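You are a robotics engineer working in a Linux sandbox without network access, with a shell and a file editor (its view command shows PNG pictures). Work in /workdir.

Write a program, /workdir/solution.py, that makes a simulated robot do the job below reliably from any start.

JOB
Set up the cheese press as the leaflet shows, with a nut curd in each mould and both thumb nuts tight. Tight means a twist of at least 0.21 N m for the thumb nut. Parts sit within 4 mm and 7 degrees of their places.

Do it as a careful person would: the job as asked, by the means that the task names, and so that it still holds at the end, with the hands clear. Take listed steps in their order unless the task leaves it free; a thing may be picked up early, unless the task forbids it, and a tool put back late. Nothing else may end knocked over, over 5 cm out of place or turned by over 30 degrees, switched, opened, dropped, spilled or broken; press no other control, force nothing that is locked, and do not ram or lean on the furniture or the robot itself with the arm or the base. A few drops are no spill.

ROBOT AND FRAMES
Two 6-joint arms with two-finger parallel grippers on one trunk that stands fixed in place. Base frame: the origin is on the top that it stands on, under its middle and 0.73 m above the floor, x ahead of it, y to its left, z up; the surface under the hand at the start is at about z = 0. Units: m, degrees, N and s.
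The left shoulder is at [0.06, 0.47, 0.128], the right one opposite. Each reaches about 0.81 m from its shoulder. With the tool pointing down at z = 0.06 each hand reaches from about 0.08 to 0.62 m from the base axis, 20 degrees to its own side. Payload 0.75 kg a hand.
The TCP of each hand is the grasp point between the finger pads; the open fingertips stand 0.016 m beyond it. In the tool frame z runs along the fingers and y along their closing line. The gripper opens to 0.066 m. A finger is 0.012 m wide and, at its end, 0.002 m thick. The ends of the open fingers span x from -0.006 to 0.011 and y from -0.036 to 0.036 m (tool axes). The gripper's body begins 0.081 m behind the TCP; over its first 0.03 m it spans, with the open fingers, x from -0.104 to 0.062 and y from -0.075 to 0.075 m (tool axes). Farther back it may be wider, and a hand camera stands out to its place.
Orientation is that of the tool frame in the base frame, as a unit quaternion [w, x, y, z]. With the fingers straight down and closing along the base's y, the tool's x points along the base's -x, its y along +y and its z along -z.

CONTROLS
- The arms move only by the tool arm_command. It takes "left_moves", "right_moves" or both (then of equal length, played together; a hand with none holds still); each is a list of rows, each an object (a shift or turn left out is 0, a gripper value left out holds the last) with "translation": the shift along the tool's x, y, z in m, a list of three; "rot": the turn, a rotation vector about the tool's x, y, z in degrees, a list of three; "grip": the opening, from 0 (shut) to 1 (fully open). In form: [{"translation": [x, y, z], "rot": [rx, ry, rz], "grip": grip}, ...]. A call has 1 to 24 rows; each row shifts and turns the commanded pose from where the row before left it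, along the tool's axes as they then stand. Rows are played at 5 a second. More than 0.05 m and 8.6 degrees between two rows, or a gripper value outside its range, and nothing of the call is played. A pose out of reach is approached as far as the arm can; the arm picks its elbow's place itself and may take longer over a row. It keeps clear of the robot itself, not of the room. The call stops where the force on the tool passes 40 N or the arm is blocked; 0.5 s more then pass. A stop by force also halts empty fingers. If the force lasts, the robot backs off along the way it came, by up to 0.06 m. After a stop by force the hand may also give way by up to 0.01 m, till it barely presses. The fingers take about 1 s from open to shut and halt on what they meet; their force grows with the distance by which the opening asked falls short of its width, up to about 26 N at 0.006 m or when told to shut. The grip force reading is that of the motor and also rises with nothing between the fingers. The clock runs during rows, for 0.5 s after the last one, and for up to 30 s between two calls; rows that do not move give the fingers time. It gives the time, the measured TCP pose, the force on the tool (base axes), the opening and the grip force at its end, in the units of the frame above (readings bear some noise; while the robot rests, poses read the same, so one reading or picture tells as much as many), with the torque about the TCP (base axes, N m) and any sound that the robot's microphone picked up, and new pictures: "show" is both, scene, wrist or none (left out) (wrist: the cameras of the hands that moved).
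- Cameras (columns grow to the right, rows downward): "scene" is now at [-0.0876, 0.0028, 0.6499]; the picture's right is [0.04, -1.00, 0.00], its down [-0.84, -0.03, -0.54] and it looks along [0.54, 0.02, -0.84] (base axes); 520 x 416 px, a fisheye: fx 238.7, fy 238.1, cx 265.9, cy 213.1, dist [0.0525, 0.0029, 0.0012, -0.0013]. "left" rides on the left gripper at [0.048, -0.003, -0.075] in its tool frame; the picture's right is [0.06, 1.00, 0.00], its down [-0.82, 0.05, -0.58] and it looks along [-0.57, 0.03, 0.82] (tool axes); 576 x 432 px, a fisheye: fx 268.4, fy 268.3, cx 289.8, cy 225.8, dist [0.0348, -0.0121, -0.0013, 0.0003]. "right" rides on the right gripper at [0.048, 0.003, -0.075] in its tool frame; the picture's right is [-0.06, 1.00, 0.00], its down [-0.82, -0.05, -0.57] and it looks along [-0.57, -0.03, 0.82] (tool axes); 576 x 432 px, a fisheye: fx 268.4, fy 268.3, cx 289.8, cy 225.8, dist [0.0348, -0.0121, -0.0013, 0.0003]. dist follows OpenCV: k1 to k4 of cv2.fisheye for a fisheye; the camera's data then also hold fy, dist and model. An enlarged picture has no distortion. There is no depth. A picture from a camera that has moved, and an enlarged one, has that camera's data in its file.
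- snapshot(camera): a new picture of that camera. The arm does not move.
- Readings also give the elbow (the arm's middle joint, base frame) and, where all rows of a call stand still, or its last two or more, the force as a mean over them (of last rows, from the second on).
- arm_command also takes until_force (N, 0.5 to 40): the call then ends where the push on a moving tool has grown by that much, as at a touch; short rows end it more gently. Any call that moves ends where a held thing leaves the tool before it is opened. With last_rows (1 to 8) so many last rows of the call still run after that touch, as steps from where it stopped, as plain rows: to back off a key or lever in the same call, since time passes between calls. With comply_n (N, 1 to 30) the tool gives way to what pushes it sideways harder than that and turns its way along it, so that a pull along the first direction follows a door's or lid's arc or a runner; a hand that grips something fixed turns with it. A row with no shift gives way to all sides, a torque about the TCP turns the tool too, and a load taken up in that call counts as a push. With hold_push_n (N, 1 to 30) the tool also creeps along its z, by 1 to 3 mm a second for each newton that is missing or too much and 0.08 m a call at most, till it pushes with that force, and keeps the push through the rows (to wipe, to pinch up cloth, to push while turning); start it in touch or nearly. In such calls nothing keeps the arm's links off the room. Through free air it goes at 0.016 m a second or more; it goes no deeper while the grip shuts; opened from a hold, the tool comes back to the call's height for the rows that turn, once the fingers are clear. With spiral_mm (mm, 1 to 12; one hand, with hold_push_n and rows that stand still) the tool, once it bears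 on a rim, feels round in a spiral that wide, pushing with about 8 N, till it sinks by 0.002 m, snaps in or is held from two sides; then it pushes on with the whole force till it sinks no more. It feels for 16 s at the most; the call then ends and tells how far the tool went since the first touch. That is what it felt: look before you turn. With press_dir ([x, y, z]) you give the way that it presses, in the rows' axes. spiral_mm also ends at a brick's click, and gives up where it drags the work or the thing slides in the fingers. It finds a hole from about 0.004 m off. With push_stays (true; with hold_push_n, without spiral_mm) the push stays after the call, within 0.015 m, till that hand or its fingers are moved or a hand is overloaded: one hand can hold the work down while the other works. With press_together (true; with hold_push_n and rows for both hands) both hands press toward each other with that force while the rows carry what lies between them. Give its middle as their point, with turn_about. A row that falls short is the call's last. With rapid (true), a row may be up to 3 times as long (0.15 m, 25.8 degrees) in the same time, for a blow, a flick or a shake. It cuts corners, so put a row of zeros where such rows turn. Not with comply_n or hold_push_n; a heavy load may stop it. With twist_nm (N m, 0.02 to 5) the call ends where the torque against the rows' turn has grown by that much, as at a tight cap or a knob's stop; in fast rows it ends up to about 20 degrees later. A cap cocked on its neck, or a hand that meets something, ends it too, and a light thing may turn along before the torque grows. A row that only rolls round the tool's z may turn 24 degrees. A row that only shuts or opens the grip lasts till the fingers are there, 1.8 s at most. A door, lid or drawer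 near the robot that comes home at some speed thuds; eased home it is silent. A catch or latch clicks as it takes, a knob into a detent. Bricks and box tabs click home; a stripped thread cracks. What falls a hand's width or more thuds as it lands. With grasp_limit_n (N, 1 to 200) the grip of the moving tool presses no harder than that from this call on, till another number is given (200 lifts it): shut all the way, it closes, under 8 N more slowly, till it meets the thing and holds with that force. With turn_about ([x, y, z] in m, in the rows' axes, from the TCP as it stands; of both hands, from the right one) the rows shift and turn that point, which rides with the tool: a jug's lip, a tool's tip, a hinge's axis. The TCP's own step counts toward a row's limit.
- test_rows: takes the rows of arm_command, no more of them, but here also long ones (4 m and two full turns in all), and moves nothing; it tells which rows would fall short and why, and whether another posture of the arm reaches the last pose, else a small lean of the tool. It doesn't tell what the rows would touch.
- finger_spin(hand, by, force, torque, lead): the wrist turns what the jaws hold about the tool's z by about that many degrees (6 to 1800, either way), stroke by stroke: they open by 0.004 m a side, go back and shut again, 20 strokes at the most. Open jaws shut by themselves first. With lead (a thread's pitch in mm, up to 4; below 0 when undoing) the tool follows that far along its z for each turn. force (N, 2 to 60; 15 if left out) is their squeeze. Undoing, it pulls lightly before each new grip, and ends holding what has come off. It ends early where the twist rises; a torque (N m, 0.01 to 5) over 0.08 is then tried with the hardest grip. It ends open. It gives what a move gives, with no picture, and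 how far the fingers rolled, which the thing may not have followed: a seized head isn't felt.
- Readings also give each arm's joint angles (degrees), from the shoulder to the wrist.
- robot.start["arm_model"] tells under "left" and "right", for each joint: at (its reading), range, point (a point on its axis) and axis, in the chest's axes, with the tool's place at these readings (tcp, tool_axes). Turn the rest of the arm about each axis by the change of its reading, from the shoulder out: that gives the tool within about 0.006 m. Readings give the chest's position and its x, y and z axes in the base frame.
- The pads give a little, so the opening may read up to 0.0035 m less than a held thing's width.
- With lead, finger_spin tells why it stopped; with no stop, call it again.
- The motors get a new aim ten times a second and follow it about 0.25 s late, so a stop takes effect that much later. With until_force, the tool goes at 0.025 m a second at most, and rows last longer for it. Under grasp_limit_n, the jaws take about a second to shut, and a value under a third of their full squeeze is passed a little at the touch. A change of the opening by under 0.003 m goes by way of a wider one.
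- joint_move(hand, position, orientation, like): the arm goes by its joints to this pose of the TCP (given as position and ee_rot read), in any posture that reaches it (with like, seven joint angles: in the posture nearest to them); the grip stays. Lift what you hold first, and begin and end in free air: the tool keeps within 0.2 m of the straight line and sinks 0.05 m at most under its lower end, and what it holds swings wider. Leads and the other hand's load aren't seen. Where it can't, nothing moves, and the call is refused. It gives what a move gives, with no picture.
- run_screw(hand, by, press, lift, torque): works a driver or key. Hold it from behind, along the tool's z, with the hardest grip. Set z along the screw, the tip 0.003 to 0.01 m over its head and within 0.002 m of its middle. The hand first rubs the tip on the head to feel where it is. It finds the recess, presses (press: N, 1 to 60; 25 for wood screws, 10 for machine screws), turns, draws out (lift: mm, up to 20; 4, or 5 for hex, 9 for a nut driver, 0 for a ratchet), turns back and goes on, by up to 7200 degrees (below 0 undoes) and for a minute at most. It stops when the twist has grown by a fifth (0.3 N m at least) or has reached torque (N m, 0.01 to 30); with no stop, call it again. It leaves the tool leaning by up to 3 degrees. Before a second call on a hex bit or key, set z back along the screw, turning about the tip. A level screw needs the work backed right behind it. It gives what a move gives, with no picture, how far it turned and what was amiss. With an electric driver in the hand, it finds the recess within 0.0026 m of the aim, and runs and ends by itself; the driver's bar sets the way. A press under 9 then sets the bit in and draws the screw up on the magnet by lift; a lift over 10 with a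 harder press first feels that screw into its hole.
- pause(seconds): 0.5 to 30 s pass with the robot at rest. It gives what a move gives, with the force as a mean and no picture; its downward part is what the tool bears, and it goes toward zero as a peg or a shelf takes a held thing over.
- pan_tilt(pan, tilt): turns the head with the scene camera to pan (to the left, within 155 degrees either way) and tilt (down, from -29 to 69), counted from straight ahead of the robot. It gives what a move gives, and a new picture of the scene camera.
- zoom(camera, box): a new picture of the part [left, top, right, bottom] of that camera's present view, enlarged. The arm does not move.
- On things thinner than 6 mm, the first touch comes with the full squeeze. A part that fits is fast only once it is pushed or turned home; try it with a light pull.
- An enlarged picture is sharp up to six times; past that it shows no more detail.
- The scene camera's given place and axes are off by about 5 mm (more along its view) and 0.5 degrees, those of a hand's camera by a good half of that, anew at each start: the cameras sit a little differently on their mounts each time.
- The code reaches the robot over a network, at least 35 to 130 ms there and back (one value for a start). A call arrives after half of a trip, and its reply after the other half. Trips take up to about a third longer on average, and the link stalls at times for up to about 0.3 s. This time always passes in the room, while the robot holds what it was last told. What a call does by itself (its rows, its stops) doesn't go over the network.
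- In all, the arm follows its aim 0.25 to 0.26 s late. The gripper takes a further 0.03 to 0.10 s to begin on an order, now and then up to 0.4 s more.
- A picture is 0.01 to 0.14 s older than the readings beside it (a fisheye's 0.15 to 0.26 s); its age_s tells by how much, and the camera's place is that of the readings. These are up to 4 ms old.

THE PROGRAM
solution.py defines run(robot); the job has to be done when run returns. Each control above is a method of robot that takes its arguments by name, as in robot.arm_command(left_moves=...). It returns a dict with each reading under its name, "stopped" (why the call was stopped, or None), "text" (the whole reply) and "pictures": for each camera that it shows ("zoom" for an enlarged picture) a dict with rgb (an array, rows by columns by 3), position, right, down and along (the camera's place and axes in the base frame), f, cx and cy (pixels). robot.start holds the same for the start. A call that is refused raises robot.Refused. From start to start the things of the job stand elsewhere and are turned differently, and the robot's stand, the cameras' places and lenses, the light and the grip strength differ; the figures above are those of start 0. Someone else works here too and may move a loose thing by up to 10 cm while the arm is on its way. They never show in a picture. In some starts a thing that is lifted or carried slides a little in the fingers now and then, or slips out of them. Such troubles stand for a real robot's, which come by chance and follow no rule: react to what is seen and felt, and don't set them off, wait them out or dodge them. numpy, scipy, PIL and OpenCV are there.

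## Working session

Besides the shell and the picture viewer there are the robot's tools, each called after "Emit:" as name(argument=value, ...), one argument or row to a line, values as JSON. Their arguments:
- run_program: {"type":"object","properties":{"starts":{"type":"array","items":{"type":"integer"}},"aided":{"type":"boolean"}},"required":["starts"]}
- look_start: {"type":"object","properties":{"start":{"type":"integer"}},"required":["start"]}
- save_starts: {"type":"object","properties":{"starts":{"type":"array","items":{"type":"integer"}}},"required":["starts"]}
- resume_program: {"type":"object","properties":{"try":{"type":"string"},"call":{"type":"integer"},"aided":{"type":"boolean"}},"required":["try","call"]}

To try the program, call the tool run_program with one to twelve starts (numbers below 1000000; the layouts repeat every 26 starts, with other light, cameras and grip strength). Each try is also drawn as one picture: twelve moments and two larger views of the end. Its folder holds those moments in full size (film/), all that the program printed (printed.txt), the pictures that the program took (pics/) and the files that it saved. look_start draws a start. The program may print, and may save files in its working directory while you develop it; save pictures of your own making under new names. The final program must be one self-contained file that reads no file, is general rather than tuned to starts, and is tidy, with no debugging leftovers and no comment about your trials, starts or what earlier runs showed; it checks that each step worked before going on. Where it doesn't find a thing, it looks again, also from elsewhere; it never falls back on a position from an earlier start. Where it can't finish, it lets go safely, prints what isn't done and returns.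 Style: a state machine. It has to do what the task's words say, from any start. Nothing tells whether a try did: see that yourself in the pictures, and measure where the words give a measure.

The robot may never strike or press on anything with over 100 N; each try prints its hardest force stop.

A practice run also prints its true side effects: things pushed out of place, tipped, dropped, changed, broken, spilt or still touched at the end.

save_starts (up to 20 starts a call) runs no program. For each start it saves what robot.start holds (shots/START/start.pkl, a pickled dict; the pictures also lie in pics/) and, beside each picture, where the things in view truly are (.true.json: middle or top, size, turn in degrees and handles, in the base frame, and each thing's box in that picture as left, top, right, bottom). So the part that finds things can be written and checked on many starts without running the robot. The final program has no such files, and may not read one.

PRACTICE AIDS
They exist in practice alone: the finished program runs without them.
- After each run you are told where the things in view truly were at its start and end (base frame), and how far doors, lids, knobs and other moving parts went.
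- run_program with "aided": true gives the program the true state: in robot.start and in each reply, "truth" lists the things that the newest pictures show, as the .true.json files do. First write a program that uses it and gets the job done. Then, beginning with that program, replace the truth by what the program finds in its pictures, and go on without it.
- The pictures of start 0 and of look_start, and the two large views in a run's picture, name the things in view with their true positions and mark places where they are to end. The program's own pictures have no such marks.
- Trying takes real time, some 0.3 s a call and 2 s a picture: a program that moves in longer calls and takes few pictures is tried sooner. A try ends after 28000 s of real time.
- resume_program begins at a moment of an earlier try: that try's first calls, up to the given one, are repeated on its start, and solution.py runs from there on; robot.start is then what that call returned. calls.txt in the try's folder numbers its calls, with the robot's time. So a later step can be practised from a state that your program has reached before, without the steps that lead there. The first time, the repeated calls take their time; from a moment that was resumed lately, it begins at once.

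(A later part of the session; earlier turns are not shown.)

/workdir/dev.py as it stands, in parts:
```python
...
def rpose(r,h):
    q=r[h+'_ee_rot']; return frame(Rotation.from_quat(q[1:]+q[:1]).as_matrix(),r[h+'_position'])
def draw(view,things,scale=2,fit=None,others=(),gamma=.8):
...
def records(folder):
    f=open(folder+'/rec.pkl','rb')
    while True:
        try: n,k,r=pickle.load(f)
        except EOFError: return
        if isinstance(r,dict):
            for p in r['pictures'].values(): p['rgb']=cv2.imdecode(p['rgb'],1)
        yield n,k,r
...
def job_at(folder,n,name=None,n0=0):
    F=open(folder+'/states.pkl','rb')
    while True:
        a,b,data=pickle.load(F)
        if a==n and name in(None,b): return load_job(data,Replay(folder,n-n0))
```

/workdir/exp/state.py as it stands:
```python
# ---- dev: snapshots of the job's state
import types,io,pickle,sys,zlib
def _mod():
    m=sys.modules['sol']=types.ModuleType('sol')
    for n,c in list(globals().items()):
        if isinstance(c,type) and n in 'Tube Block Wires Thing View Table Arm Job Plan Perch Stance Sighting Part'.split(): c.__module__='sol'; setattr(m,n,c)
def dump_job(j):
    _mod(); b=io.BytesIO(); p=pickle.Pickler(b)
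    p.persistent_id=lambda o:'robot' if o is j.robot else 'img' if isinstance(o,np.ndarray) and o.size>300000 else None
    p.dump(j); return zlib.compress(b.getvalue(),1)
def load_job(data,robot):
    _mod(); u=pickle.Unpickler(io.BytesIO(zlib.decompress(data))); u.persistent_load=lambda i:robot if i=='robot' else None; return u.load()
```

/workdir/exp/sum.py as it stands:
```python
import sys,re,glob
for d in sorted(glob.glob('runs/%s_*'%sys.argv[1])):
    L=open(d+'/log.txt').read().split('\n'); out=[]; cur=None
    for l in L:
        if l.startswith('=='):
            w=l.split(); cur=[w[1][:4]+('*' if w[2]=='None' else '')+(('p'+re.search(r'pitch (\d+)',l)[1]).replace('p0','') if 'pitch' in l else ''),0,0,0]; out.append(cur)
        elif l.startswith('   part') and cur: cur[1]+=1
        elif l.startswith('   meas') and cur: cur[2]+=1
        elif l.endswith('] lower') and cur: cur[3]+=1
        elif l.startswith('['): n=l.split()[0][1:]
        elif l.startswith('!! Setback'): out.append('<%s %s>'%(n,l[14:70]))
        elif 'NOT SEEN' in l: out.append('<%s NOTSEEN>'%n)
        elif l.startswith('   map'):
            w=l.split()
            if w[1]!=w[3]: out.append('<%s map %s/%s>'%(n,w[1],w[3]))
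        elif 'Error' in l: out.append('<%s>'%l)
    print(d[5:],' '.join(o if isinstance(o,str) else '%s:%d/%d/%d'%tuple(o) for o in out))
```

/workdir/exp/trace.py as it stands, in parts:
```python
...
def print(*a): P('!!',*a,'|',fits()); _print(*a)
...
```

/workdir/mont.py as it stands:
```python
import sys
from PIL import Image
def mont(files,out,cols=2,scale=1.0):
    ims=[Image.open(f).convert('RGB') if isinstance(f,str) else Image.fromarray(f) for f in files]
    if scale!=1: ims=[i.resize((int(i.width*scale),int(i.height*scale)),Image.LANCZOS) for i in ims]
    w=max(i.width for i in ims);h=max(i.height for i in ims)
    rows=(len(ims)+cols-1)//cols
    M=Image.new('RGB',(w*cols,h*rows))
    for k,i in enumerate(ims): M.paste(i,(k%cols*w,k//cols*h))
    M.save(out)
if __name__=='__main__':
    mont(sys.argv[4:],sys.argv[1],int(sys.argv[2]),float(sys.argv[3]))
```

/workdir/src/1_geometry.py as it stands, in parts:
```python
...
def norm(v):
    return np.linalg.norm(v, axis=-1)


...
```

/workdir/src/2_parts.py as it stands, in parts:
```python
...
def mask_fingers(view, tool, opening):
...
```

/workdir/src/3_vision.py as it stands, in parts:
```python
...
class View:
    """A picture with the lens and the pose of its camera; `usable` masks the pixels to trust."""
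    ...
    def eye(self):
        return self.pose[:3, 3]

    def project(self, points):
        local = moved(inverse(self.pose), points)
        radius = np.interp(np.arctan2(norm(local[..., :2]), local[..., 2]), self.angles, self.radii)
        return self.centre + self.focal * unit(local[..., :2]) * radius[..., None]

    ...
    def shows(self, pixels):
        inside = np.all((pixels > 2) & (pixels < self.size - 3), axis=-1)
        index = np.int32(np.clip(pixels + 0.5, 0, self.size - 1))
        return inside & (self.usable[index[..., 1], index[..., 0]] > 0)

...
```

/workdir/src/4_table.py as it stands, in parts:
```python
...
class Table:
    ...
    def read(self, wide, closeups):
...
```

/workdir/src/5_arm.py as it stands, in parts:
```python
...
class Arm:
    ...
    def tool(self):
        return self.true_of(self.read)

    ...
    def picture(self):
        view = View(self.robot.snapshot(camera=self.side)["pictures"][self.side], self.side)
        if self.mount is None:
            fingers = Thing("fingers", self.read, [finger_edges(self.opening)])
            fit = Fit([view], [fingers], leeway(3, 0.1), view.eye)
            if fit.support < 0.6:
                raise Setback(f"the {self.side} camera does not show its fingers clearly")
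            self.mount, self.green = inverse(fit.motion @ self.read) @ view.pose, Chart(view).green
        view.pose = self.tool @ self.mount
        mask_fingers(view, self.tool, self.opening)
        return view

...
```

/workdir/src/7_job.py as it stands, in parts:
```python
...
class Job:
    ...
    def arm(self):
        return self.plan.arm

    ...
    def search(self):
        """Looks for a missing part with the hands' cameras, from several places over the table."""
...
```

Emit:
run_program(
  starts=[27,33,34,35,36,37,38,52],
)

```text
start 27: the program ran to its end; ended at 1256 s after 988 calls; force stops 0; side effects: none; picture: runs/025_start27/film.png
truly, at the start (base frame, m): press base middle [0.347, -0.128, 0.083], turned 90.0 degrees; drain disc middle [0.385, 0.216, 0.015], turned 28.0 degrees; drain disc middle [0.45, -0.435, 0.015], turned 107.0 degrees; cheese mould middle [0.178, 0.028, 0.032], turned 0.0 degrees; cheese mould middle [0.164, -0.258, 0.03], turned -70.0 degrees; nut curd middle [0.179, 0.202, 0.021], turned 90.0 degrees; nut curd middle [0.243, -0.096, 0.024], turned -71.0 degrees; wooden follower middle [0.482, 0.007, 0.028], turned 0.0 degrees; wooden follower middle [0.289, -0.478, 0.026], turned 109.0 degrees; press spring middle [0.324, 0.198, 0.022], turned -58.0 degrees; press spring middle [0.48, -0.292, 0.022], turned -156.0 degrees; cross bar middle [0.425, -0.11, 0.016], turned -90.0 degrees; thumb nut middle [0.273, 0.248, 0.018], turned 138.0 degrees; thumb nut middle [0.546, -0.385, 0.008], turned 5.0 degrees; green prep board middle [0.35, -0.11, 0.005], turned -90.0 degrees; leaflet middle [0.623, -0.11, 0.133], turned -90.0 degrees
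truly, at the end (base frame, m): press base middle [0.346, -0.127, 0.083], turned 91.0 degrees; cheese mould middle [0.345, -0.171, 0.051], turned 39.0 degrees; cheese mould middle [0.345, -0.085, 0.051], turned -9.0 degrees; wooden follower middle [0.344, -0.085, 0.082], turned 0.0 degrees; wooden follower middle [0.344, -0.171, 0.082], turned 77.0 degrees; press spring middle [0.344, -0.027, 0.124], turned -69.0 degrees; press spring middle [0.346, -0.227, 0.124], turned -175.0 degrees; cross bar middle [0.345, -0.128, 0.106], turned -90.0 degrees; thumb nut middle [0.344, -0.027, 0.144], turned 106.0 degrees; thumb nut middle [0.347, -0.227, 0.144], turned 43.0 degrees; cream cloth middle [0.357, 0.4, 0.009], its own corners [[0.234, 0.305, 0.001], [0.241, 0.456, 0.001], [0.479, 0.5, 0.001], [0.478, 0.34, 0.001]], 43% lying open; red cloth middle [0.339, -0.614, 0.005], its own corners [[0.474, -0.544, 0.001], [0.467, -0.689, 0.001], [0.217, -0.715, 0.001], [0.209, -0.578, 0.001]], 56% lying open; green prep board middle [0.35, -0.11, 0.005], turned -90.0 degrees; leaflet middle [0.623, -0.11, 0.133], turned -90.0 degrees
Setback in lower: the nut does not go down into its place
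The press is set up and both thumb nuts are tight.

start 33: the program ran to its end; ended at 1248 s after 980 calls; force stops 1, the hardest at 41 N; side effects: none; picture: runs/025_start33/film.png
truly, at the start (base frame, m): press base middle [0.293, -0.146, 0.083], turned 41.0 degrees; drain disc middle [0.405, 0.06, 0.015], turned 45.0 degrees; drain disc middle [0.184, -0.319, 0.013], turned -155.0 degrees; cheese mould middle [0.166, 0.056, 0.03], turned 74.0 degrees; cheese mould middle [0.375, -0.37, 0.035], turned 134.0 degrees; nut curd middle [0.523, 0.184, 0.02], turned 78.0 degrees; nut curd middle [0.176, -0.39, 0.02], turned 1.0 degrees; wooden follower middle [0.324, 0.207, 0.028], turned 22.0 degrees; wooden follower middle [0.22, -0.461, 0.028], turned 168.0 degrees; press spring middle [0.405, 0.271, 0.008], turned 2.0 degrees; press spring middle [0.482, -0.327, 0.022], turned -151.0 degrees; cross bar middle [0.477, -0.127, 0.016], turned -100.0 degrees; thumb nut middle [0.178, 0.2, 0.01], turned 25.0 degrees; thumb nut middle [0.462, -0.435, 0.018], turned 69.0 degrees; red cloth middle [0.339, -0.614, 0.005], its own corners [[0.474, -0.544, 0.001], [0.467, -0.689, 0.001], [0.217, -0.715, 0.001], [0.209, -0.578, 0.001]], 56% lying open; green prep board middle [0.35, -0.11, 0.005], turned -90.0 degrees
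truly, at the end (base frame, m): press base middle [0.293, -0.146, 0.083], turned 40.0 degrees; cheese mould middle [0.262, -0.172, 0.051], turned 72.0 degrees; cheese mould middle [0.326, -0.118, 0.051], turned 115.0 degrees; wooden follower middle [0.327, -0.118, 0.082], turned 101.0 degrees; wooden follower middle [0.263, -0.172, 0.082], turned 168.0 degrees; press spring middle [0.369, -0.082, 0.124], turned -166.0 degrees; press spring middle [0.218, -0.21, 0.124], turned 178.0 degrees; cross bar middle [0.293, -0.145, 0.106], turned -140.0 degrees; thumb nut middle [0.369, -0.081, 0.144], turned 46.0 degrees; thumb nut middle [0.217, -0.211, 0.144], turned 74.0 degrees; cream cloth middle [0.357, 0.4, 0.009], its own corners [[0.234, 0.305, 0.001], [0.241, 0.456, 0.001], [0.479, 0.5, 0.001], [0.478, 0.34, 0.001]], 43% lying open; red cloth middle [0.339, -0.614, 0.005], its own corners [[0.474, -0.544, 0.001], [0.467, -0.689, 0.001], [0.217, -0.715, 0.001], [0.209, -0.578, 0.001]], 56% lying open; green prep board middle [0.35, -0.11, 0.005], turned -90.0 degrees; leaflet middle [0.623, -0.11, 0.133], turned -90.0 degrees
Setback in reach: the curd is no longer where it was
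Setback in reach: the left arm stopped in row 2 (left hand): the force on the tool passed its limit at 41 N (the readings are from after the stop); the commanded pose is now the measured one
The press is set up and both thumb nuts are tight.

start 34: the program ran to its end; ended at 1223 s after 970 calls; force stops 0; side effects: none; picture: runs/025_start34/film.png
truly, at the start (base frame, m): press base middle [0.303, 0.033, 0.083], turned -90.0 degrees; drain disc middle [0.375, 0.315, 0.015], turned 100.0 degrees; drain disc middle [0.322, -0.252, 0.015], turned 57.0 degrees; cheese mould middle [0.161, 0.32, 0.03], turned 107.0 degrees; cheese mould middle [0.537, -0.282, 0.03], turned -89.0 degrees; nut curd middle [0.458, 0.405, 0.02], turned 172.0 degrees; nut curd middle [0.444, -0.262, 0.024], turned 152.0 degrees; wooden follower middle [0.465, 0.25, 0.028], turned -100.0 degrees; wooden follower middle [0.194, -0.254, 0.028], turned -124.0 degrees; press spring middle [0.379, 0.16, 0.022], turned 54.0 degrees; press spring middle [0.19, 0.024, 0.022], turned 171.0 degrees; cross bar middle [0.477, 0.015, 0.016], turned -100.0 degrees; thumb nut middle [0.354, 0.226, 0.018], turned -169.0 degrees; thumb nut middle [0.192, -0.142, 0.018], turned 55.0 degrees; green prep board middle [0.348, 0.032, 0.005], turned -90.0 degrees; leaflet middle [0.627, 0.03, 0.133], turned -91.0 degrees
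truly, at the end (base frame, m): press base middle [0.303, 0.033, 0.083], turned -90.0 degrees; cheese mould middle [0.304, -0.007, 0.051], turned 84.0 degrees; cheese mould middle [0.305, 0.075, 0.051], turned -153.0 degrees; wooden follower middle [0.305, 0.074, 0.082], turned -80.0 degrees; wooden follower middle [0.303, -0.007, 0.082], turned -108.0 degrees; press spring middle [0.304, 0.132, 0.124], turned 22.0 degrees; press spring middle [0.302, -0.066, 0.124], turned -169.0 degrees; cross bar middle [0.304, 0.033, 0.106], turned -90.0 degrees; thumb nut middle [0.304, 0.133, 0.144], turned 81.0 degrees; thumb nut middle [0.302, -0.067, 0.144], turned 172.0 degrees; red cloth middle [0.34, -0.464, 0.005], its own corners [[0.475, -0.394, 0.001], [0.468, -0.539, 0.001], [0.217, -0.565, 0.001], [0.21, -0.428, 0.001]], 56% lying open; cream cloth middle [0.357, 0.55, 0.009], its own corners [[0.234, 0.455, 0.001], [0.241, 0.606, 0.001], [0.479, 0.651, 0.001], [0.478, 0.49, 0.001]], 43% lying open; green prep board middle [0.348, 0.033, 0.005], turned -90.0 degrees
Setback in lower: the follower does not go down into its place
The press is set up and both thumb nuts are tight.

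start 35: the program ran to its end; ended at 1447 s after 1128 calls; force stops 0; side effects: none; picture: runs/025_start35/film.png
truly, at the start (base frame, m): press base middle [0.252, 0.073, 0.082], turned 173.0 degrees; drain disc middle [0.31, 0.194, 0.015], turned 124.0 degrees; drain disc middle [0.427, -0.277, 0.015], turned 89.0 degrees; cheese mould middle [0.209, 0.332, 0.035], turned -171.0 degrees; cheese mould middle [0.347, -0.346, 0.035], turned 1.0 degrees; nut curd middle [0.481, 0.348, 0.024], turned 79.0 degrees; nut curd middle [0.524, -0.354, 0.02], turned 156.0 degrees; wooden follower middle [0.443, 0.221, 0.028], turned 22.0 degrees; wooden follower middle [0.169, -0.111, 0.023], turned -2.0 degrees; press spring middle [0.536, 0.233, 0.012], turned -135.0 degrees; press spring middle [0.484, -0.022, 0.022], turned 33.0 degrees; cross bar middle [0.425, -0.01, 0.016], turned -90.0 degrees; thumb nut middle [0.163, 0.236, 0.008], turned 157.0 degrees; thumb nut middle [0.343, -0.068, 0.018], turned -24.0 degrees; green prep board middle [0.35, -0.01, 0.005], turned -90.0 degrees; cream cloth middle [0.357, 0.5, 0.009], its own corners [[0.234, 0.405, 0.001], [0.241, 0.556, 0.001], [0.479, 0.6, 0.001], [0.478, 0.44, 0.001]], 43% lying open
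truly, at the end (base frame, m): press base middle [0.252, 0.073, 0.082], turned 172.0 degrees; cheese mould middle [0.292, 0.068, 0.05], turned -149.0 degrees; cheese mould middle [0.209, 0.079, 0.049], turned 145.0 degrees; wooden follower middle [0.209, 0.078, 0.08], turned 64.0 degrees; wooden follower middle [0.291, 0.068, 0.081], turned 39.0 degrees; press spring middle [0.153, 0.087, 0.121], turned 64.0 degrees; press spring middle [0.349, 0.059, 0.124], turned -2.0 degrees; cross bar middle [0.251, 0.073, 0.105], turned -8.0 degrees; thumb nut middle [0.152, 0.087, 0.141], turned 145.0 degrees; thumb nut middle [0.35, 0.059, 0.144], turned 5.0 degrees; cream cloth middle [0.357, 0.5, 0.009], its own corners [[0.234, 0.405, 0.001], [0.241, 0.556, 0.001], [0.479, 0.6, 0.001], [0.478, 0.44, 0.001]], 43% lying open; red cloth middle [0.339, -0.514, 0.005], its own corners [[0.474, -0.444, 0.001], [0.467, -0.589, 0.001], [0.217, -0.615, 0.001], [0.209, -0.478, 0.001]], 56% lying open; green prep board middle [0.35, -0.01, 0.005], turned -90.0 degrees
Setback in lower: the disc does not go down into its place
Setback in lower: the mould does not go down into its place
Setback in lower: the right arm stopped in row 10 (right hand): the held thing left the tool; the commanded pose is now the measured one
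The press is set up and both thumb nuts are tight.

start 36: the program ran to its end; ended at 1383 s after 1245 calls; force stops 0; side effects: none; picture: runs/025_start36/film.png
truly, at the start (base frame, m): press base middle [0.305, -0.01, 0.083], turned -90.0 degrees; drain disc middle [0.399, 0.365, 0.011], turned 128.0 degrees; drain disc middle [0.187, -0.344, 0.014], turned -103.0 degrees; cheese mould middle [0.265, 0.317, 0.035], turned 155.0 degrees; cheese mould middle [0.512, -0.368, 0.031], turned -116.0 degrees; nut curd middle [0.36, 0.216, 0.024], turned 26.0 degrees; nut curd middle [0.262, -0.277, 0.024], turned 18.0 degrees; wooden follower middle [0.437, 0.207, 0.028], turned 170.0 degrees; wooden follower middle [0.369, -0.328, 0.028], turned 62.0 degrees; press spring middle [0.173, -0.018, 0.012], turned -162.0 degrees; press spring middle [0.273, -0.345, 0.022], turned 104.0 degrees; cross bar middle [0.425, -0.01, 0.016], turned -90.0 degrees; thumb nut middle [0.497, 0.183, 0.018], turned 2.0 degrees; thumb nut middle [0.179, -0.117, 0.01], turned 147.0 degrees; green prep board middle [0.35, -0.01, 0.005], turned -90.0 degrees; leaflet middle [0.627, -0.02, 0.133], turned -91.0 degrees
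truly, at the end (base frame, m): press base middle [0.306, -0.01, 0.083], turned -90.0 degrees; cheese mould middle [0.304, 0.032, 0.051], turned 168.0 degrees; cheese mould middle [0.307, -0.052, 0.051], turned 46.0 degrees; wooden follower middle [0.305, 0.032, 0.082], turned -171.0 degrees; wooden follower middle [0.307, -0.051, 0.082], turned 70.0 degrees; press spring middle [0.305, 0.09, 0.124], turned 178.0 degrees; press spring middle [0.306, -0.109, 0.124], turned 103.0 degrees; cross bar middle [0.305, -0.01, 0.106], turned -90.0 degrees; thumb nut middle [0.306, 0.09, 0.144], turned -87.0 degrees; thumb nut middle [0.305, -0.11, 0.144], turned -27.0 degrees; cream cloth middle [0.357, 0.5, 0.009], its own corners [[0.234, 0.405, 0.001], [0.241, 0.556, 0.001], [0.479, 0.6, 0.001], [0.478, 0.44, 0.001]], 43% lying open; red cloth middle [0.339, -0.514, 0.005], its own corners [[0.474, -0.444, 0.001], [0.467, -0.589, 0.001], [0.217, -0.615, 0.001], [0.209, -0.478, 0.001]], 56% lying open; green prep board middle [0.35, -0.01, 0.005], turned -90.0 degrees
Setback in reach: the mould is no longer where it was
Setback in lower: the follower does not go down into its place
The press is set up and both thumb nuts are tight.

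start 37: the program ran to its end; ended at 1045 s after 801 calls; force stops 0; side effects: none; picture: runs/025_start37/film.png
truly, at the start (base frame, m): press base middle [0.305, 0.04, 0.083], turned -90.0 degrees; drain disc middle [0.29, 0.281, 0.015], turned -50.0 degrees; drain disc middle [0.146, -0.271, 0.005], turned -171.0 degrees; cheese mould middle [0.445, 0.303, 0.035], turned 66.0 degrees; cheese mould middle [0.516, -0.32, 0.03], turned 175.0 degrees; nut curd middle [0.177, 0.237, 0.02], turned 94.0 degrees; nut curd middle [0.179, -0.155, 0.021], turned 88.0 degrees; wooden follower middle [0.169, 0.158, 0.023], turned -24.0 degrees; wooden follower middle [0.18, 0.013, 0.025], turned -172.0 degrees; press spring middle [0.319, 0.222, 0.022], turned -163.0 degrees; press spring middle [0.242, -0.292, 0.022], turned -153.0 degrees; cross bar middle [0.441, 0.055, 0.016], turned -73.0 degrees; thumb nut middle [0.201, 0.357, 0.018], turned -23.0 degrees; thumb nut middle [0.306, -0.306, 0.018], turned 172.0 degrees; red cloth middle [0.339, -0.464, 0.005], its own corners [[0.474, -0.394, 0.001], [0.467, -0.539, 0.001], [0.217, -0.565, 0.001], [0.209, -0.428, 0.001]], 56% lying open; cream cloth middle [0.357, 0.55, 0.009], its own corners [[0.234, 0.455, 0.001], [0.241, 0.606, 0.001], [0.479, 0.65, 0.001], [0.478, 0.49, 0.001]], 43% lying open
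truly, at the end (base frame, m): press base middle [0.305, 0.04, 0.083], turned -90.0 degrees; cheese mould middle [0.307, -0.003, 0.051], turned 85.0 degrees; cheese mould middle [0.305, 0.082, 0.051], turned 91.0 degrees; wooden follower middle [0.304, 0.082, 0.082], turned -82.0 degrees; wooden follower middle [0.307, -0.003, 0.082], turned -132.0 degrees; press spring middle [0.305, 0.139, 0.124], turned -173.0 degrees; press spring middle [0.306, -0.059, 0.124], turned -144.0 degrees; cross bar middle [0.305, 0.039, 0.106], turned -90.0 degrees; thumb nut middle [0.305, 0.14, 0.144], turned -141.0 degrees; thumb nut middle [0.305, -0.06, 0.144], turned -95.0 degrees; red cloth middle [0.339, -0.464, 0.005], its own corners [[0.474, -0.394, 0.001], [0.467, -0.539, 0.001], [0.217, -0.565, 0.001], [0.209, -0.428, 0.001]], 56% lying open; cream cloth middle [0.357, 0.55, 0.009], its own corners [[0.234, 0.455, 0.001], [0.241, 0.606, 0.001], [0.479, 0.65, 0.001], [0.478, 0.49, 0.001]], 43% lying open; green prep board middle [0.35, 0.04, 0.005], turned -90.0 degrees
The press is set up and both thumb nuts are tight.

start 38: the program ran to its end; ended at 1536 s after 1084 calls; force stops 0; side effects: none; picture: runs/025_start38/film.png
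truly, at the start (base frame, m): press base middle [0.305, -0.11, 0.083], turned -90.0 degrees; drain disc middle [0.141, -0.016, 0.005], turned -54.0 degrees; drain disc middle [0.416, -0.442, 0.015], turned -10.0 degrees; cheese mould middle [0.537, 0.207, 0.03], turned -17.0 degrees; cheese mould middle [0.375, -0.314, 0.035], turned -5.0 degrees; nut curd middle [0.273, 0.227, 0.024], turned -33.0 degrees; nut curd middle [0.217, -0.006, 0.024], turned -101.0 degrees; wooden follower middle [0.425, 0.054, 0.028], turned 79.0 degrees; wooden follower middle [0.326, -0.396, 0.028], turned 117.0 degrees; press spring middle [0.301, 0.113, 0.022], turned 27.0 degrees; press spring middle [0.177, -0.309, 0.012], turned 36.0 degrees; cross bar middle [0.425, -0.11, 0.016], turned -90.0 degrees; thumb nut middle [0.378, 0.185, 0.018], turned -173.0 degrees; thumb nut middle [0.217, -0.163, 0.018], turned -74.0 degrees; green prep board middle [0.35, -0.11, 0.005], turned -90.0 degrees; cream cloth middle [0.357, 0.4, 0.009], its own corners [[0.234, 0.305, 0.001], [0.241, 0.456, 0.001], [0.479, 0.501, 0.001], [0.478, 0.34, 0.001]], 43% lying open
truly, at the end (base frame, m): press base middle [0.304, -0.109, 0.083], turned -89.0 degrees; cheese mould middle [0.305, -0.15, 0.051], turned -138.0 degrees; cheese mould middle [0.304, -0.069, 0.051], turned -14.0 degrees; wooden follower middle [0.304, -0.069, 0.082], turned 167.0 degrees; wooden follower middle [0.306, -0.15, 0.082], turned 103.0 degrees; press spring middle [0.303, -0.01, 0.124], turned 97.0 degrees; press spring middle [0.305, -0.208, 0.124], turned 28.0 degrees; cross bar middle [0.304, -0.108, 0.106], turned 91.0 degrees; thumb nut middle [0.303, -0.009, 0.144], turned 55.0 degrees; thumb nut middle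 [0.305, -0.209, 0.144], turned 78.0 degrees; cream cloth middle [0.357, 0.4, 0.009], its own corners [[0.234, 0.305, 0.001], [0.241, 0.456, 0.001], [0.479, 0.501, 0.001], [0.478, 0.34, 0.001]], 43% lying open; red cloth middle [0.34, -0.614, 0.005], its own corners [[0.475, -0.544, 0.001], [0.468, -0.689, 0.001], [0.217, -0.715, 0.001], [0.21, -0.578, 0.001]], 56% lying open; green prep board middle [0.35, -0.11, 0.005], turned -90.0 degrees; leaflet middle [0.632, -0.114, 0.133], turned -91.0 degrees
Setback in reach: the follower is no longer where it was
Setback in lower: the follower does not go down into its place
Setback in carry: the right arm stopped in row 9 (right hand): the held thing left the tool; the commanded pose is now the measured one
The press is set up and both thumb nuts are tight.

start 52: the program ran to its end; ended at 1275 s after 952 calls; force stops 0; side effects: none; picture: runs/025_start52/film.png
truly, at the start (base frame, m): press base middle [0.244, -0.188, 0.083], turned -100.0 degrees; drain disc middle [0.209, 0.179, 0.015], turned 125.0 degrees; drain disc middle [0.31, -0.369, 0.015], turned 46.0 degrees; cheese mould middle [0.418, 0.256, 0.035], turned -14.0 degrees; cheese mould middle [0.527, -0.401, 0.025], turned 159.0 degrees; nut curd middle [0.294, 0.003, 0.024], turned -63.0 degrees; nut curd middle [0.204, -0.019, 0.024], turned -178.0 degrees; wooden follower middle [0.373, 0.183, 0.028], turned 84.0 degrees; wooden follower middle [0.207, -0.44, 0.028], turned -165.0 degrees; press spring middle [0.459, -0.044, 0.022], turned 65.0 degrees; press spring middle [0.398, -0.402, 0.022], turned 111.0 degrees; cross bar middle [0.41, -0.067, 0.016], turned 91.0 degrees; thumb nut middle [0.311, 0.247, 0.018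], turned -25.0 degrees; thumb nut middle [0.34, -0.474, 0.01], turned -155.0 degrees; green prep board middle [0.342, -0.102, 0.005], turned -91.0 degrees; leaflet middle [0.624, -0.084, 0.133], turned -90.0 degrees
truly, at the end (base frame, m): press base middle [0.245, -0.188, 0.083], turned -100.0 degrees; cheese mould middle [0.236, -0.231, 0.051], turned 17.0 degrees; cheese mould middle [0.252, -0.149, 0.051], turned 120.0 degrees; wooden follower middle [0.252, -0.149, 0.082], turned 124.0 degrees; wooden follower middle [0.237, -0.231, 0.082], turned -135.0 degrees; press spring middle [0.261, -0.089, 0.124], turned -55.0 degrees; press spring middle [0.228, -0.286, 0.124], turned 91.0 degrees; cross bar middle [0.245, -0.188, 0.106], turned -100.0 degrees; thumb nut middle [0.262, -0.09, 0.144], turned -67.0 degrees; thumb nut middle [0.227, -0.287, 0.144], turned -34.0 degrees; cream cloth middle [0.357, 0.4, 0.009], its own corners [[0.234, 0.305, 0.001], [0.241, 0.456, 0.001], [0.479, 0.5, 0.001], [0.478, 0.34, 0.001]], 43% lying open; red cloth middle [0.339, -0.614, 0.005], its own corners [[0.474, -0.544, 0.001], [0.467, -0.689, 0.001], [0.217, -0.715, 0.001], [0.209, -0.578, 0.001]], 56% lying open; green prep board middle [0.342, -0.101, 0.005], turned -91.0 degrees
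Setback in reach: the disc is no longer where it was
Setback in reach: the right arm out of reach
The press is set up and both thumb nuts are tight.
```

```bash
cd /workdir && python3 exp/sum.py 025 | sed -E 's/ [a-z*]+(p[0-9]+)?:[345]\/[24]\/1//g; s/ perc:[045]\/0\/0//g'
```

```text
025_start27 nut:4/6/1 nutp15:4/24/8 <721 lower: the nut does not go down into its place | > <735 NOTSEEN> <735 map 0/1> <762 NOTSEEN> nutp15:9/6/1 perc:3/0/0
025_start33 curd:0/0/0 <296 reach: the curd is no longer where it was | all:0.67/272> bar:4/6/1 nut*:6/0/0 <704 reach: the left arm stopped in row 2 (left hand): the fo> nut:9/2/1 perc:3/0/0
025_start34 foll:4/22/8 <379 lower: the follower does not go down into its place | > <403 NOTSEEN> <403 map 6/7> <426 NOTSEEN> barp15:4/4/2 spri:4/4/2 nut:8/2/1
025_start35 disc:4/18/8 <115 lower: the disc does not go down into its place | > <132 NOTSEEN> <132 map 12/13> <155 NOTSEEN> moulp15:4/20/8 <399 lower: the mould does not go down into its place | > <417 NOTSEEN> <417 map 9/10> <441 NOTSEEN> moul:4/4/2 <473 lower: the right arm stopped in row 10 (right hand): the> spri:4/4/2 nutp15:10/2/1
025_start36 discp15:4/6/1 moul:0/0/0 <110 reach: the mould is no longer where it was | all:0.63/50> moul:4/6/1 foll:4/26/8 <439 lower: the follower does not go down into its place | > <471 NOTSEEN> <471 map 6/7> <493 NOTSEEN> bar:4/24/4 nut:8/2/1
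025_start37 moul:5/6/1 foll:4/6/1 bar:4/4/2 nut:8/4/1
025_start38 moul:4/10/5 foll:0/0/0 <354 reach: the follower is no longer where it was | all:0.65> follp15:5/20/8 <529 lower: the follower does not go down into its place | > <544 NOTSEEN> <544 map 5/6> <568 NOTSEEN> <602 NOTSEEN> bar:4/0/0 <667 carry: the right arm stopped in row 9 (right hand): the > <672 NOTSEEN> nutp15:9/2/1 perc:3/0/0
025_start52 disc:1/0/0 <13 reach: the disc is no longer where it was | all:0.57/281> disc:4/6/1 foll:2/0/0 <359 reach: the right arm out of reach | > sprip15:4/4/2 nut:9/2/1
```

```bash
cd /workdir && cat > exp/seg.py <<'E'
# compact view of an insertion: python3 exp/seg.py RUN CALL  (the plan that contains CALL)
import sys,re
L=open('runs/%s/log.txt'%sys.argv[1]).read().split('\n'); N=int(sys.argv[2]); s=0
for i,l in enumerate(L):
    if l.startswith('=='): s=i
    if l.startswith('[') and int(l.split()[0][1:])>=N: break
out=[L[s]]; low=[]
q=lambda t:re.sub(r'\[ +','[',re.sub(' +',' ',t))
for k,l in enumerate(L[s+1:],s+1):
    if l.startswith('      lower'): low.append(l); continue
    if low:
        out.append('   low '+' '.join(q(re.search(r'rel (\[.*?\])',x)[1]) for x in (low if len(low)<4 else low[:1]+low[-2:]))+q(low[-1][low[-1].index(' tilt'):])); low=[]
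    if l.startswith('   meas') and L[k+1].endswith('lower'): out.append(re.sub(r'(\w\w)\w*:0\.(\d+)/(\d+)\[.*?\]',r'\1\2/\3',q(l)))
    if l.startswith('   held'): out.append(q(l)[:60])
    if l.endswith(('release','recover')): break
print('\n'.join(out[:int((sys.argv+[99])[3])]))
E
python3 exp/seg.py 025_start27 721; python3 exp/seg.py 025_start34 379; python3 exp/seg.py 025_start36 439 10;  python3 exp/seg.py 025_start38 529 10
```

```text
== nut ('nut', 1) left cost 2.8 at [280.  242.6  10.7] tilt 0 pitch 15 x 5 spot None
 held 618 w 30.0 [5.8 -0.2 19.8] [-14.5 0.5] all:0.76/120[-0
 meas 623 rel [0.2 -0.7 12.1] tilt [-0.6 -0.4] miss 0.7 held [2.4 0. 24.7] al76/243 nu60/66 pr71/234
   low [-0. -0.8 9.3] [-0.5 -1. 9.1] [-0.6 -1.2 9.1] tilt [0.3 0.1] F [4.1, -7.0, 11.3]
 meas 643 rel [-0.2 -0.4 11.8] tilt [-0.3 -0.3] miss 0.4 held [2.2 -0. 24.8] al75/246 nu60/66 pr70/239
   low [-0.3 -0.2 9.3] [-1.3 -0.8 9.1] [-1.5 -0.8 9.1] tilt [0.4 0.2] F [4.3, -9.0, 13.6]
 meas 653 rel [-0.1 0. 11.3] tilt [-0.8 -0.3] miss 0.1 held [2.4 0. 24.7] al77/242 nu58/66 pr68/236
   low [-0.3 -0.3 9.6] [-0.6 -0.4 9.5] [-0.6 -0.4 9.5] tilt [0.1 0.1] F [5.2, -10.3, 10.6]
 meas 676 rel [-0.3 -0.8 9.6] tilt [-0.4 -0.2] miss 0.8 held [2.4 0. 24.6] al77/240 nu59/66 pr70/241
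   low [-0.9 -1.1 9.5] [-1.5 -1.3 9.6] [-1.6 -1.5 9.6] tilt [0.4 0.2] F [4.7, -8.4, 12.2]
 meas 703 rel [-0.7 -0.5 9.4] tilt [-0.2 -0.2] miss 0.8 held [2.4 0.1 24.6] al76/244 nu60/66 pr70/242
   low [-0.8 -0.7 9.3] [-1. -0.9 9.3] [-1.2 -1. 9.3] tilt [0.6 0.3] F [4.3, -9.4, 12.3]
 meas 716 rel [0.1 0.1 9.4] tilt [-0.5 -0.4] miss 0.1 held [2.5 0. 24.5] al76/243 nu61/66 pr70/233
   low [-0.2 0. 9.3] [-0.7 -0.2 9.3] [-1. -0.1 9.3] tilt [0.3 0. ] F [5.7, -7.9, 14.5]
 meas 726 rel [0.1 0.3 12.2] tilt [-0.4 -0.4] miss 0.4 held [2.4 0. 24.5] al74/244 nu59/66 pr68/238
   low [-0.3 0.1 9.8] [-0.8 -0.3 9.4] [-1.4 -0.5 9.4] tilt [0.3 0. ] F [4.5, -7.8, 12.7]
== follower ('follower', -1) right cost -0.7 at [ 187.1 -249.2   10. ] tilt 0 pitch 0 x 3 spot None
 held 269 w 22.6 [2.1 -0.3 36.5] [-1. 0.5] all:0.82/173[0.1,
 meas 283 rel [-0.4 -0.3 13.8] tilt [0.3 0. ] miss 0.5 held [3. -0.3 39.2] al76/428 fo75/100 pr75/327 mo74/98
   low [-1. 0.4 10.1] [1.3 -0.1 0.7] [1.8 -0.3 0.6] tilt [-0.4 0.6] F [3.1, 4.9, 15.7]
 meas 296 rel [-2.1 1.6 3.8] tilt [2. -0.7] miss 2.6 held [4. -0.7 39.1] al78/400 fo54/101 fo59/106 pr79/286 mo68/74
   low [-1.6 1.4 3.1] [-2. 1.3 0.7] [-1.4 1.1 0.8] tilt [1.5 -0.4] F [3.8, 7.3, 6.7]
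 meas 313 rel [0.4 -0.7 13.4] tilt [-0.2 -0.1] miss 0.8 held [3.9 -0.5 39.1] al74/446 fo71/101 pr71/336 mo75/100
   low [0.1 -1. 11.2] [2.1 -2.3 1. ] [2.7 -2.5 1.1] tilt [-0.8 0.5] F [2.4, 4.8, 15.2]
 meas 336 rel [-0.3 0.4 12.2] tilt [0.2 -0.1] miss 0.5 held [5. -0.6 38.9] al78/428 fo68/103 pr76/322 mo76/101
   low [-0.1 0.2 11.3] [2.3 -1.7 0.5] [2.5 -1.7 0.6] tilt [-0.6 0.4] F [2.8, 5.9, 14.3]
 meas 349 rel [-0. 0.9 12.4] tilt [1. -0.7] miss 0.9 held [5.9 -0.5 38.8] al76/433 fo69/102 pr73/332 mo70/101
   low [0.1 0.8 10.8] [-0.1 0.6 0.7] [0.4 0.1 0.4] tilt [0.2 -0.2] F [3.0, 6.1, 9.0]
 meas 368 rel [0.4 0.4 13.8] tilt [-0.1 0.2] miss 0.6 held [6.4 -0.4 38.6] al76/411 fo64/103 pr76/328 mo74/104
   low [0.2 0.4 11.5] [3.8 -1. 0.2] [4.1 -1.4 0.4] tilt [-0.9 0.5] F [1.6, 3.9, 15.2]
 meas 391 rel [-0.4 0.2 13.2] tilt [0.2 0.1] miss 0.5 held [8.5 0.1 42.1] al76/404 fo69/106 pr75/322 mo69/105
   low [0.9 1.1 13. ] [1.9 -0.6 0.7] [3.1 -1.3 0.3] tilt [-0.8 0.2] F [0.5, 2.5, 12.6]
== follower ('follower', -1) right cost -0.6 at [ 366.2 -334.    10. ] tilt 0 pitch 0 x 3 spot None
 held 329 w 22.6 [1.9 0.2 36.4] [0. -0.6] all:0.79/189[-0.,-
 meas 334 rel [-0.6 1.6 6.6] tilt [2.6 -1.3] miss 1.7 held [3.1 0. 40.1] al78/429 fo73/101 pr73/287 mo67/71
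   low [-0.8 1.3 4.9] [-0.4 0.8 0.9] [-0.1 0.7 0.8] tilt [1.5 -0.6] F [4.1, 6.2, 9.5]
 meas 357 rel [0.4 0.9 13.8] tilt [-0. -0.1] miss 0.9 held [3. 0. 39.6] al78/434 fo71/99 pr75/302 mo72/89
   low [-0.9 1.5 10.7] [0.2 -1.5 1.2] [0.6 -1.9 1.3] tilt [-0.7 0.3] F [0.7, 1.3, 12.7]
 meas 371 rel [-1.2 -0.4 7.6] tilt [1.7 -0.5] miss 1.3 held [4.4 -0. 44.2] al78/431 fo56/103 fo74/104 pr74/290 mo70/77
   low [-1.1 -0.1 6.3] [-0.2 -0.6 0.6] [0.9 -1.2 0.4] tilt [0.6 0.2] F [2.1, 3.5, 15.2]
 meas 385 rel [0.3 0.7 13.5] tilt [-0.1 0.1] miss 0.8 held [5.1 0.1 44.1] al79/449 fo73/106 pr75/310 mo76/96
   low [-0.2 0.9 11.7] [0.3 0.3 0.6] [1.4 -0.6 0.5] tilt [-0.9 0.4] F [2.1, 4.8, 14.9]
== follower ('follower', 1) left cost 4.5 at [417.6  61.8  10. ] tilt 0 pitch 15 x -3 spot None
 held 428 w 22.6 [-2.9 -0.1 37.5] [13.5 0.2] all:0.74/129[0.
 meas 433 rel [0. 0.6 8.3] tilt [-0.8 -0.3] miss 0.6 held [-4.6 -0.4 43.3] al76/485 fo56/84 fo57/85 pr70/385 mo58/66
   low [0.1 0.6 8.4] [-1. -0.3 0.9] [-1.4 -0.5 0.7] tilt [-0. -0.1] F [4.1, -9.2, 7.8]
 meas 452 rel [0.8 0.9 10.9] tilt [-0.3 -0.4] miss 1.2 held [-5.6 -0.3 46.8] al75/485 fo69/84 fo71/87 pr72/396 mo56/73
   low [0.6 0.5 10.7] [-0.4 -0.2 0.4] [-1.2 -0.3 0.2] tilt [0.4 -0.1] F [4.6, -8.2, 9.1]
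 meas 469 rel [-0.1 0.4 13.6] tilt [0.4 0.2] miss 0.4 held [-5.8 -0.5 46.9] al78/476 fo65/83 fo63/83 pr73/380 mo65/60
   low [0.1 0.5 10.7] [-3.1 -0.4 0. ] [-4. -0.5 -0.8] tilt [1.8 0.5] F [3.8, -5.9, 14.3]
 meas 490 rel [1.2 -0.1 11.2] tilt [-0.4 -0.1] miss 1.2 held [-6.6 -0.4 45.8] al77/484 fo62/80 fo62/80 pr74/387 mo56/69
   low [0.9 -0.1 9.7] [-1.2 0.1 0.1] [-2.5 0.1 -0.2] tilt [0.8 0.2] F [4.8, -5.9, 12.7]
```

```bash
cd /workdir && python3 exp/seg.py 025_start35 115 10; python3 exp/seg.py 025_start35 399 12; python3 exp/seg.py 025_start35 473; grep -n "^== \(bar\|mould\)" -A1 runs/025_start3[68]/log.txt | grep reach
```

```text
== disc ('disc', 1) left cost 0.2 at [305.7 197.5  10. ] tilt 0 pitch 0 x 3 spot None
 held 25 w 45.3 [3.5 -0.2 17.9] [-0.3 -0.1] all:0.79/281[-0.
 meas 30 rel [-0. 0.1 10.3] tilt [0. 0.4] miss 0.1 held [4. -0.1 24. ] al79/272 di84/94 ba77/186
   low [-0.5 0.5 9.6] [0.5 0.4 0.4] [0.4 0.5 -0. ] tilt [0.1 -0.2] F [-3.5, 5.7, 22.5]
 meas 46 rel [0.4 -0.2 7.2] tilt [0.1 0.1] miss 0.4 held [4.1 -0.1 23.7] al81/271 di86/94 ba78/184
   low [0.7 -0.4 5.6] [0.8 0.4 -0. ] [0.7 0.6 -0.2] tilt [0.3 -0.1] F [-0.7, 3.2, 19.3]
 meas 59 rel [-0.2 0.4 8.7] tilt [-0.1 0.1] miss 0.4 held [4.1 -0.1 23.4] al82/266 di86/95 ba75/182
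   low [-0.5 0.6 7.3] [0.4 0.3 -0.3] [0.3 0.4 -0.3] tilt [-0. -0.] F [-3.3, 3.7, 21.1]
 meas 73 rel [-0.5 -0.1 8.3] tilt [0.1 0.2] miss 0.5 held [4.1 -0.1 23.2] al78/269 di87/95 ba76/183
   low [-0.5 -0.1 7.9] [0.5 0.3 0.5] [0.5 0.3 0.5] tilt [0.2 0.1] F [-1.0, 3.0, 18.7]
== mould ('mould', 1) right cost 3.6 at [ 343.4 -343.6    9.6] tilt 0 pitch 15 x 12 spot None
 held 301 w 55.8 [12.3 -0. 46.2] [-14.7 0.2] all:0.76/185[-0
 meas 312 rel [0.5 0.5 10.7] tilt [0.2 -0.1] miss 0.7 held [11.2 -0. 51.1] al79/251 mo76/166 pr77/278 di90/23
   low [0.5 -0. 9.4] [0.5 -1.8 0.7] [0.4 -2.3 0.7] tilt [0. 0.5] F [3.1, 6.5, 16.1]
 meas 328 rel [0.3 0. 13.1] tilt [-0.3 -0.1] miss 0.3 held [11.2 0. 51.1] al78/244 mo76/166 pr78/262 di99/20
   low [0.3 0. 11.9] [0. -0.4 0.8] [0. -0.7 0.9] tilt [-0.5 0.4] F [1.7, 3.1, 14.1]
 meas 341 rel [-0.5 0.3 11. ] tilt [0.1 -0.3] miss 0.6 held [11.5 0. 51. ] al79/247 mo74/165 mo74/165 pr78/273 di93/23
   low [-0.8 -0.2 9.6] [-0.2 -0.2 1.2] [-0.3 -0.3 1.3] tilt [0.2 0.2] F [2.3, 7.3, 13.8]
 meas 361 rel [-0.2 1.2 12.2] tilt [0.2 -0.4] miss 1.2 held [11.5 -0. 51. ] al79/255 mo77/165 pr78/276 di95/23
   low [-0.2 1.1 11.9] [-0. 0.3 1. ] [-0. -0.1 1. ] tilt [-0. 0.1] F [2.4, 6.4, 15.5]
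 meas 377 rel [0.5 0. 10.2] tilt [0.1 0.1] miss 0.5 held [11.5 0. 51. ] al78/251 mo77/165 pr78/274 di95/21
   low [0.2 -1.1 9.6] [0.6 -0.5 0.8] [0.7 -0.8 0.8] tilt [0. 0.4] F [3.8, 5.7, 15.7]
== mould ('mould', 1) right cost 3.1 at [ 285.2 -232.3    9.8] tilt 0 pitch 0 x 3 spot None
 held 463 w 56.7 [2.6 0.1 47.4] [-0.1 -0.1] all:0.83/310[0.3
 meas 467 rel [-0.8 0.6 7. ] tilt [1.6 0.8] miss 1.0 held [3.4 -0.1 65. ] al71/302 mo68/179 mo67/179 pr73/321 di47/44
   low [-0.5 0.3 4.8] [-1.2 -0.7 0.1] [-1.3 -1.4 -0.1] tilt [1.8 1.6] F [0.8, 2.2, 17.7]
 meas 476 rel [0.2 1.5 0.7] tilt [0.2 -1. ] miss 1.5 held [1.6 0.2 64.5] al73/298 mo67/179 mo67/179 pr74/321 di50/47
   low [0.1 1.3 0.6] [-0.3 0.3 0.4] tilt [0.4 -0.3] F [2.4, 13.0, 9.3]
runs/025_start36/log.txt-77-[110 131s] reach
runs/025_start36/log.txt-84-[127 150s] reach
runs/025_start36/log.txt-126-[182 213s] reach
runs/025_start36/log.txt-468-[602 696s] reach
runs/025_start38/log.txt-64-[94 141s] reach
runs/025_start38/log.txt-98-[140 202s] reach
runs/025_start38/log.txt-123-[176 270s] reach
runs/025_start38/log.txt-511-[654 913s] reach
runs/025_start38/log.txt-526-[683 954s] reach
```

```bash
cd /workdir && cat > exp/ov.py <<'E'
# overlay of the job's belief at entry of states: python3 exp/ov.py COLS SCALE run:call:state[:box] ...
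exec(open('dev.py').read())
ims=[]
for a in sys.argv[3:]:
    d,n,name=a.split(':')[:3]; d='runs/'+d; n=int(n); j=job_at(d,n,name); arm=j.arm
    R=[(i,r) for i,(nm,k,r) in enumerate(itertools.islice(records(d),n+1)) if nm=='snapshot' and k['camera']==arm.side][-1]
    v=View(R[1]['pictures'][arm.side]); v.pose=arm.tool@arm.mount; mask_fingers(v,arm.tool,arm.opening)
    im=draw(v,j.table.things+arm.load,3,gamma=.6)
    box=[int(x) for x in (a.split(':')+['170,50,410,290'])[3].split(',')]
    im=np.ascontiguousarray(im[box[1]*3:box[3]*3,box[0]*3:box[2]*3]); cv2.putText(im,'%s %d'%(d[5:],R[0]),(4,20),0,.7,(255,255,0),2); ims.append(im)
mont(ims,'v/a.png',int(sys.argv[1]),float(sys.argv[2]))
E
grep "lower$" runs/025_start35/log.txt | head -22 | tr '\n' ' '; python3 exp/ov.py 2 .8 025_start27:618:carry 025_start27:623:lower
```

```text
[30 41s] lower [46 56s] lower [59 69s] lower [73 83s] lower [93 103s] lower [107 116s] lower [120 130s] lower [150 166s] lower [192 216s] lower [230 266s] lower [269 312s] lower [312 364s] lower [328 380s] lower [341 394s] lower [361 414s] lower [377 430s] lower [390 444s] lower [405 459s] lower [438 501s] lower [467 541s] lower [476 552s] lower [516 607s] lower 
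```

View /workdir/v/a.png

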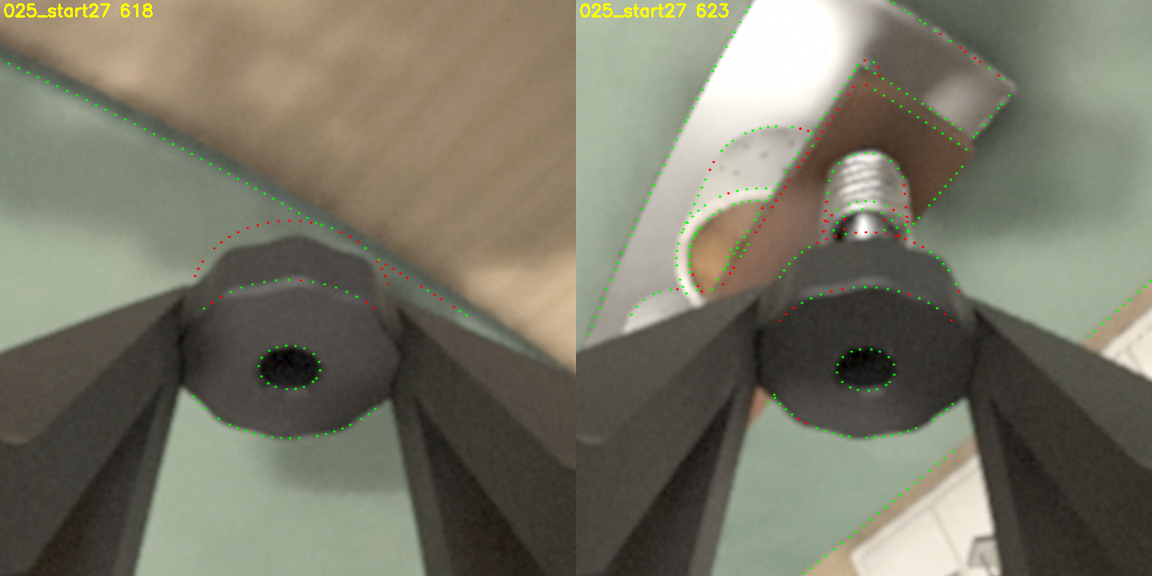

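```bash
cd /workdir && cat > exp/t5.py <<'E'
exec(open('dev.py').read())
best=[]
for d in ['runs/025_start34','runs/025_start36','runs/025_start37']:
    T=job_at(d,13,'reach').table; N=[p for p in T.loose if p.kind=='nut']
    for i,(n,k,r) in enumerate(records(d)):
        if i>450: break
        if n=='snapshot':
          for B in N:
            v=View(r['pictures'][k['camera']]); e=v.eye-B.foot; el=np.degrees(np.arctan2(e[2],norm(e[:2]))); px=v.project(B.middle); mask_fingers(v,rpose(r,k['camera']) if k['camera']+'_position' in r else np.eye(4),.05)
            if v.shows(px) and norm(px-v.centre)<230 and el<48: best.append((norm(e),el,d,i,px,v.image))
            best=sorted(best,key=lambda b:b[0])[:24]
ims=[]
for dd,el,d,i,px,im in best[::3]:
    print(dd,el,d,i,px); x,y=np.int32(np.clip(px,[55,55],[521,377])); ims.append(cv2.resize(np.uint8(255*(im[y-55:y+55,x-55:x+55]/255)**.6),None,fx=2.6,fy=2.6,interpolation=cv2.INTER_CUBIC))
mont(ims,'v/a.png',4,1)
E
python3 exp/t5.py
```

```text
0.15647411548093457 36.42785164765055 runs/025_start34 60 [178.92 293.15]
0.17089944231983703 29.5162876817111 runs/025_start37 197 [484.11 229.88]
0.186613594742571 37.76907788874236 runs/025_start37 200 [466.07 192.07]
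0.19605352619482322 36.900095237741716 runs/025_start34 264 [402.14 305.53]
0.20155417295471983 34.38270553561065 runs/025_start36 279 [446.75 297.44]
0.21055134448603663 37.89402685514105 runs/025_start36 277 [436.86 285.03]
0.2144702538499835 44.71172786370098 runs/025_start36 213 [ 75.65 147.47]
0.22288264714796083 35.33473486139855 runs/025_start37 16 [ 78.23 236.81]
```

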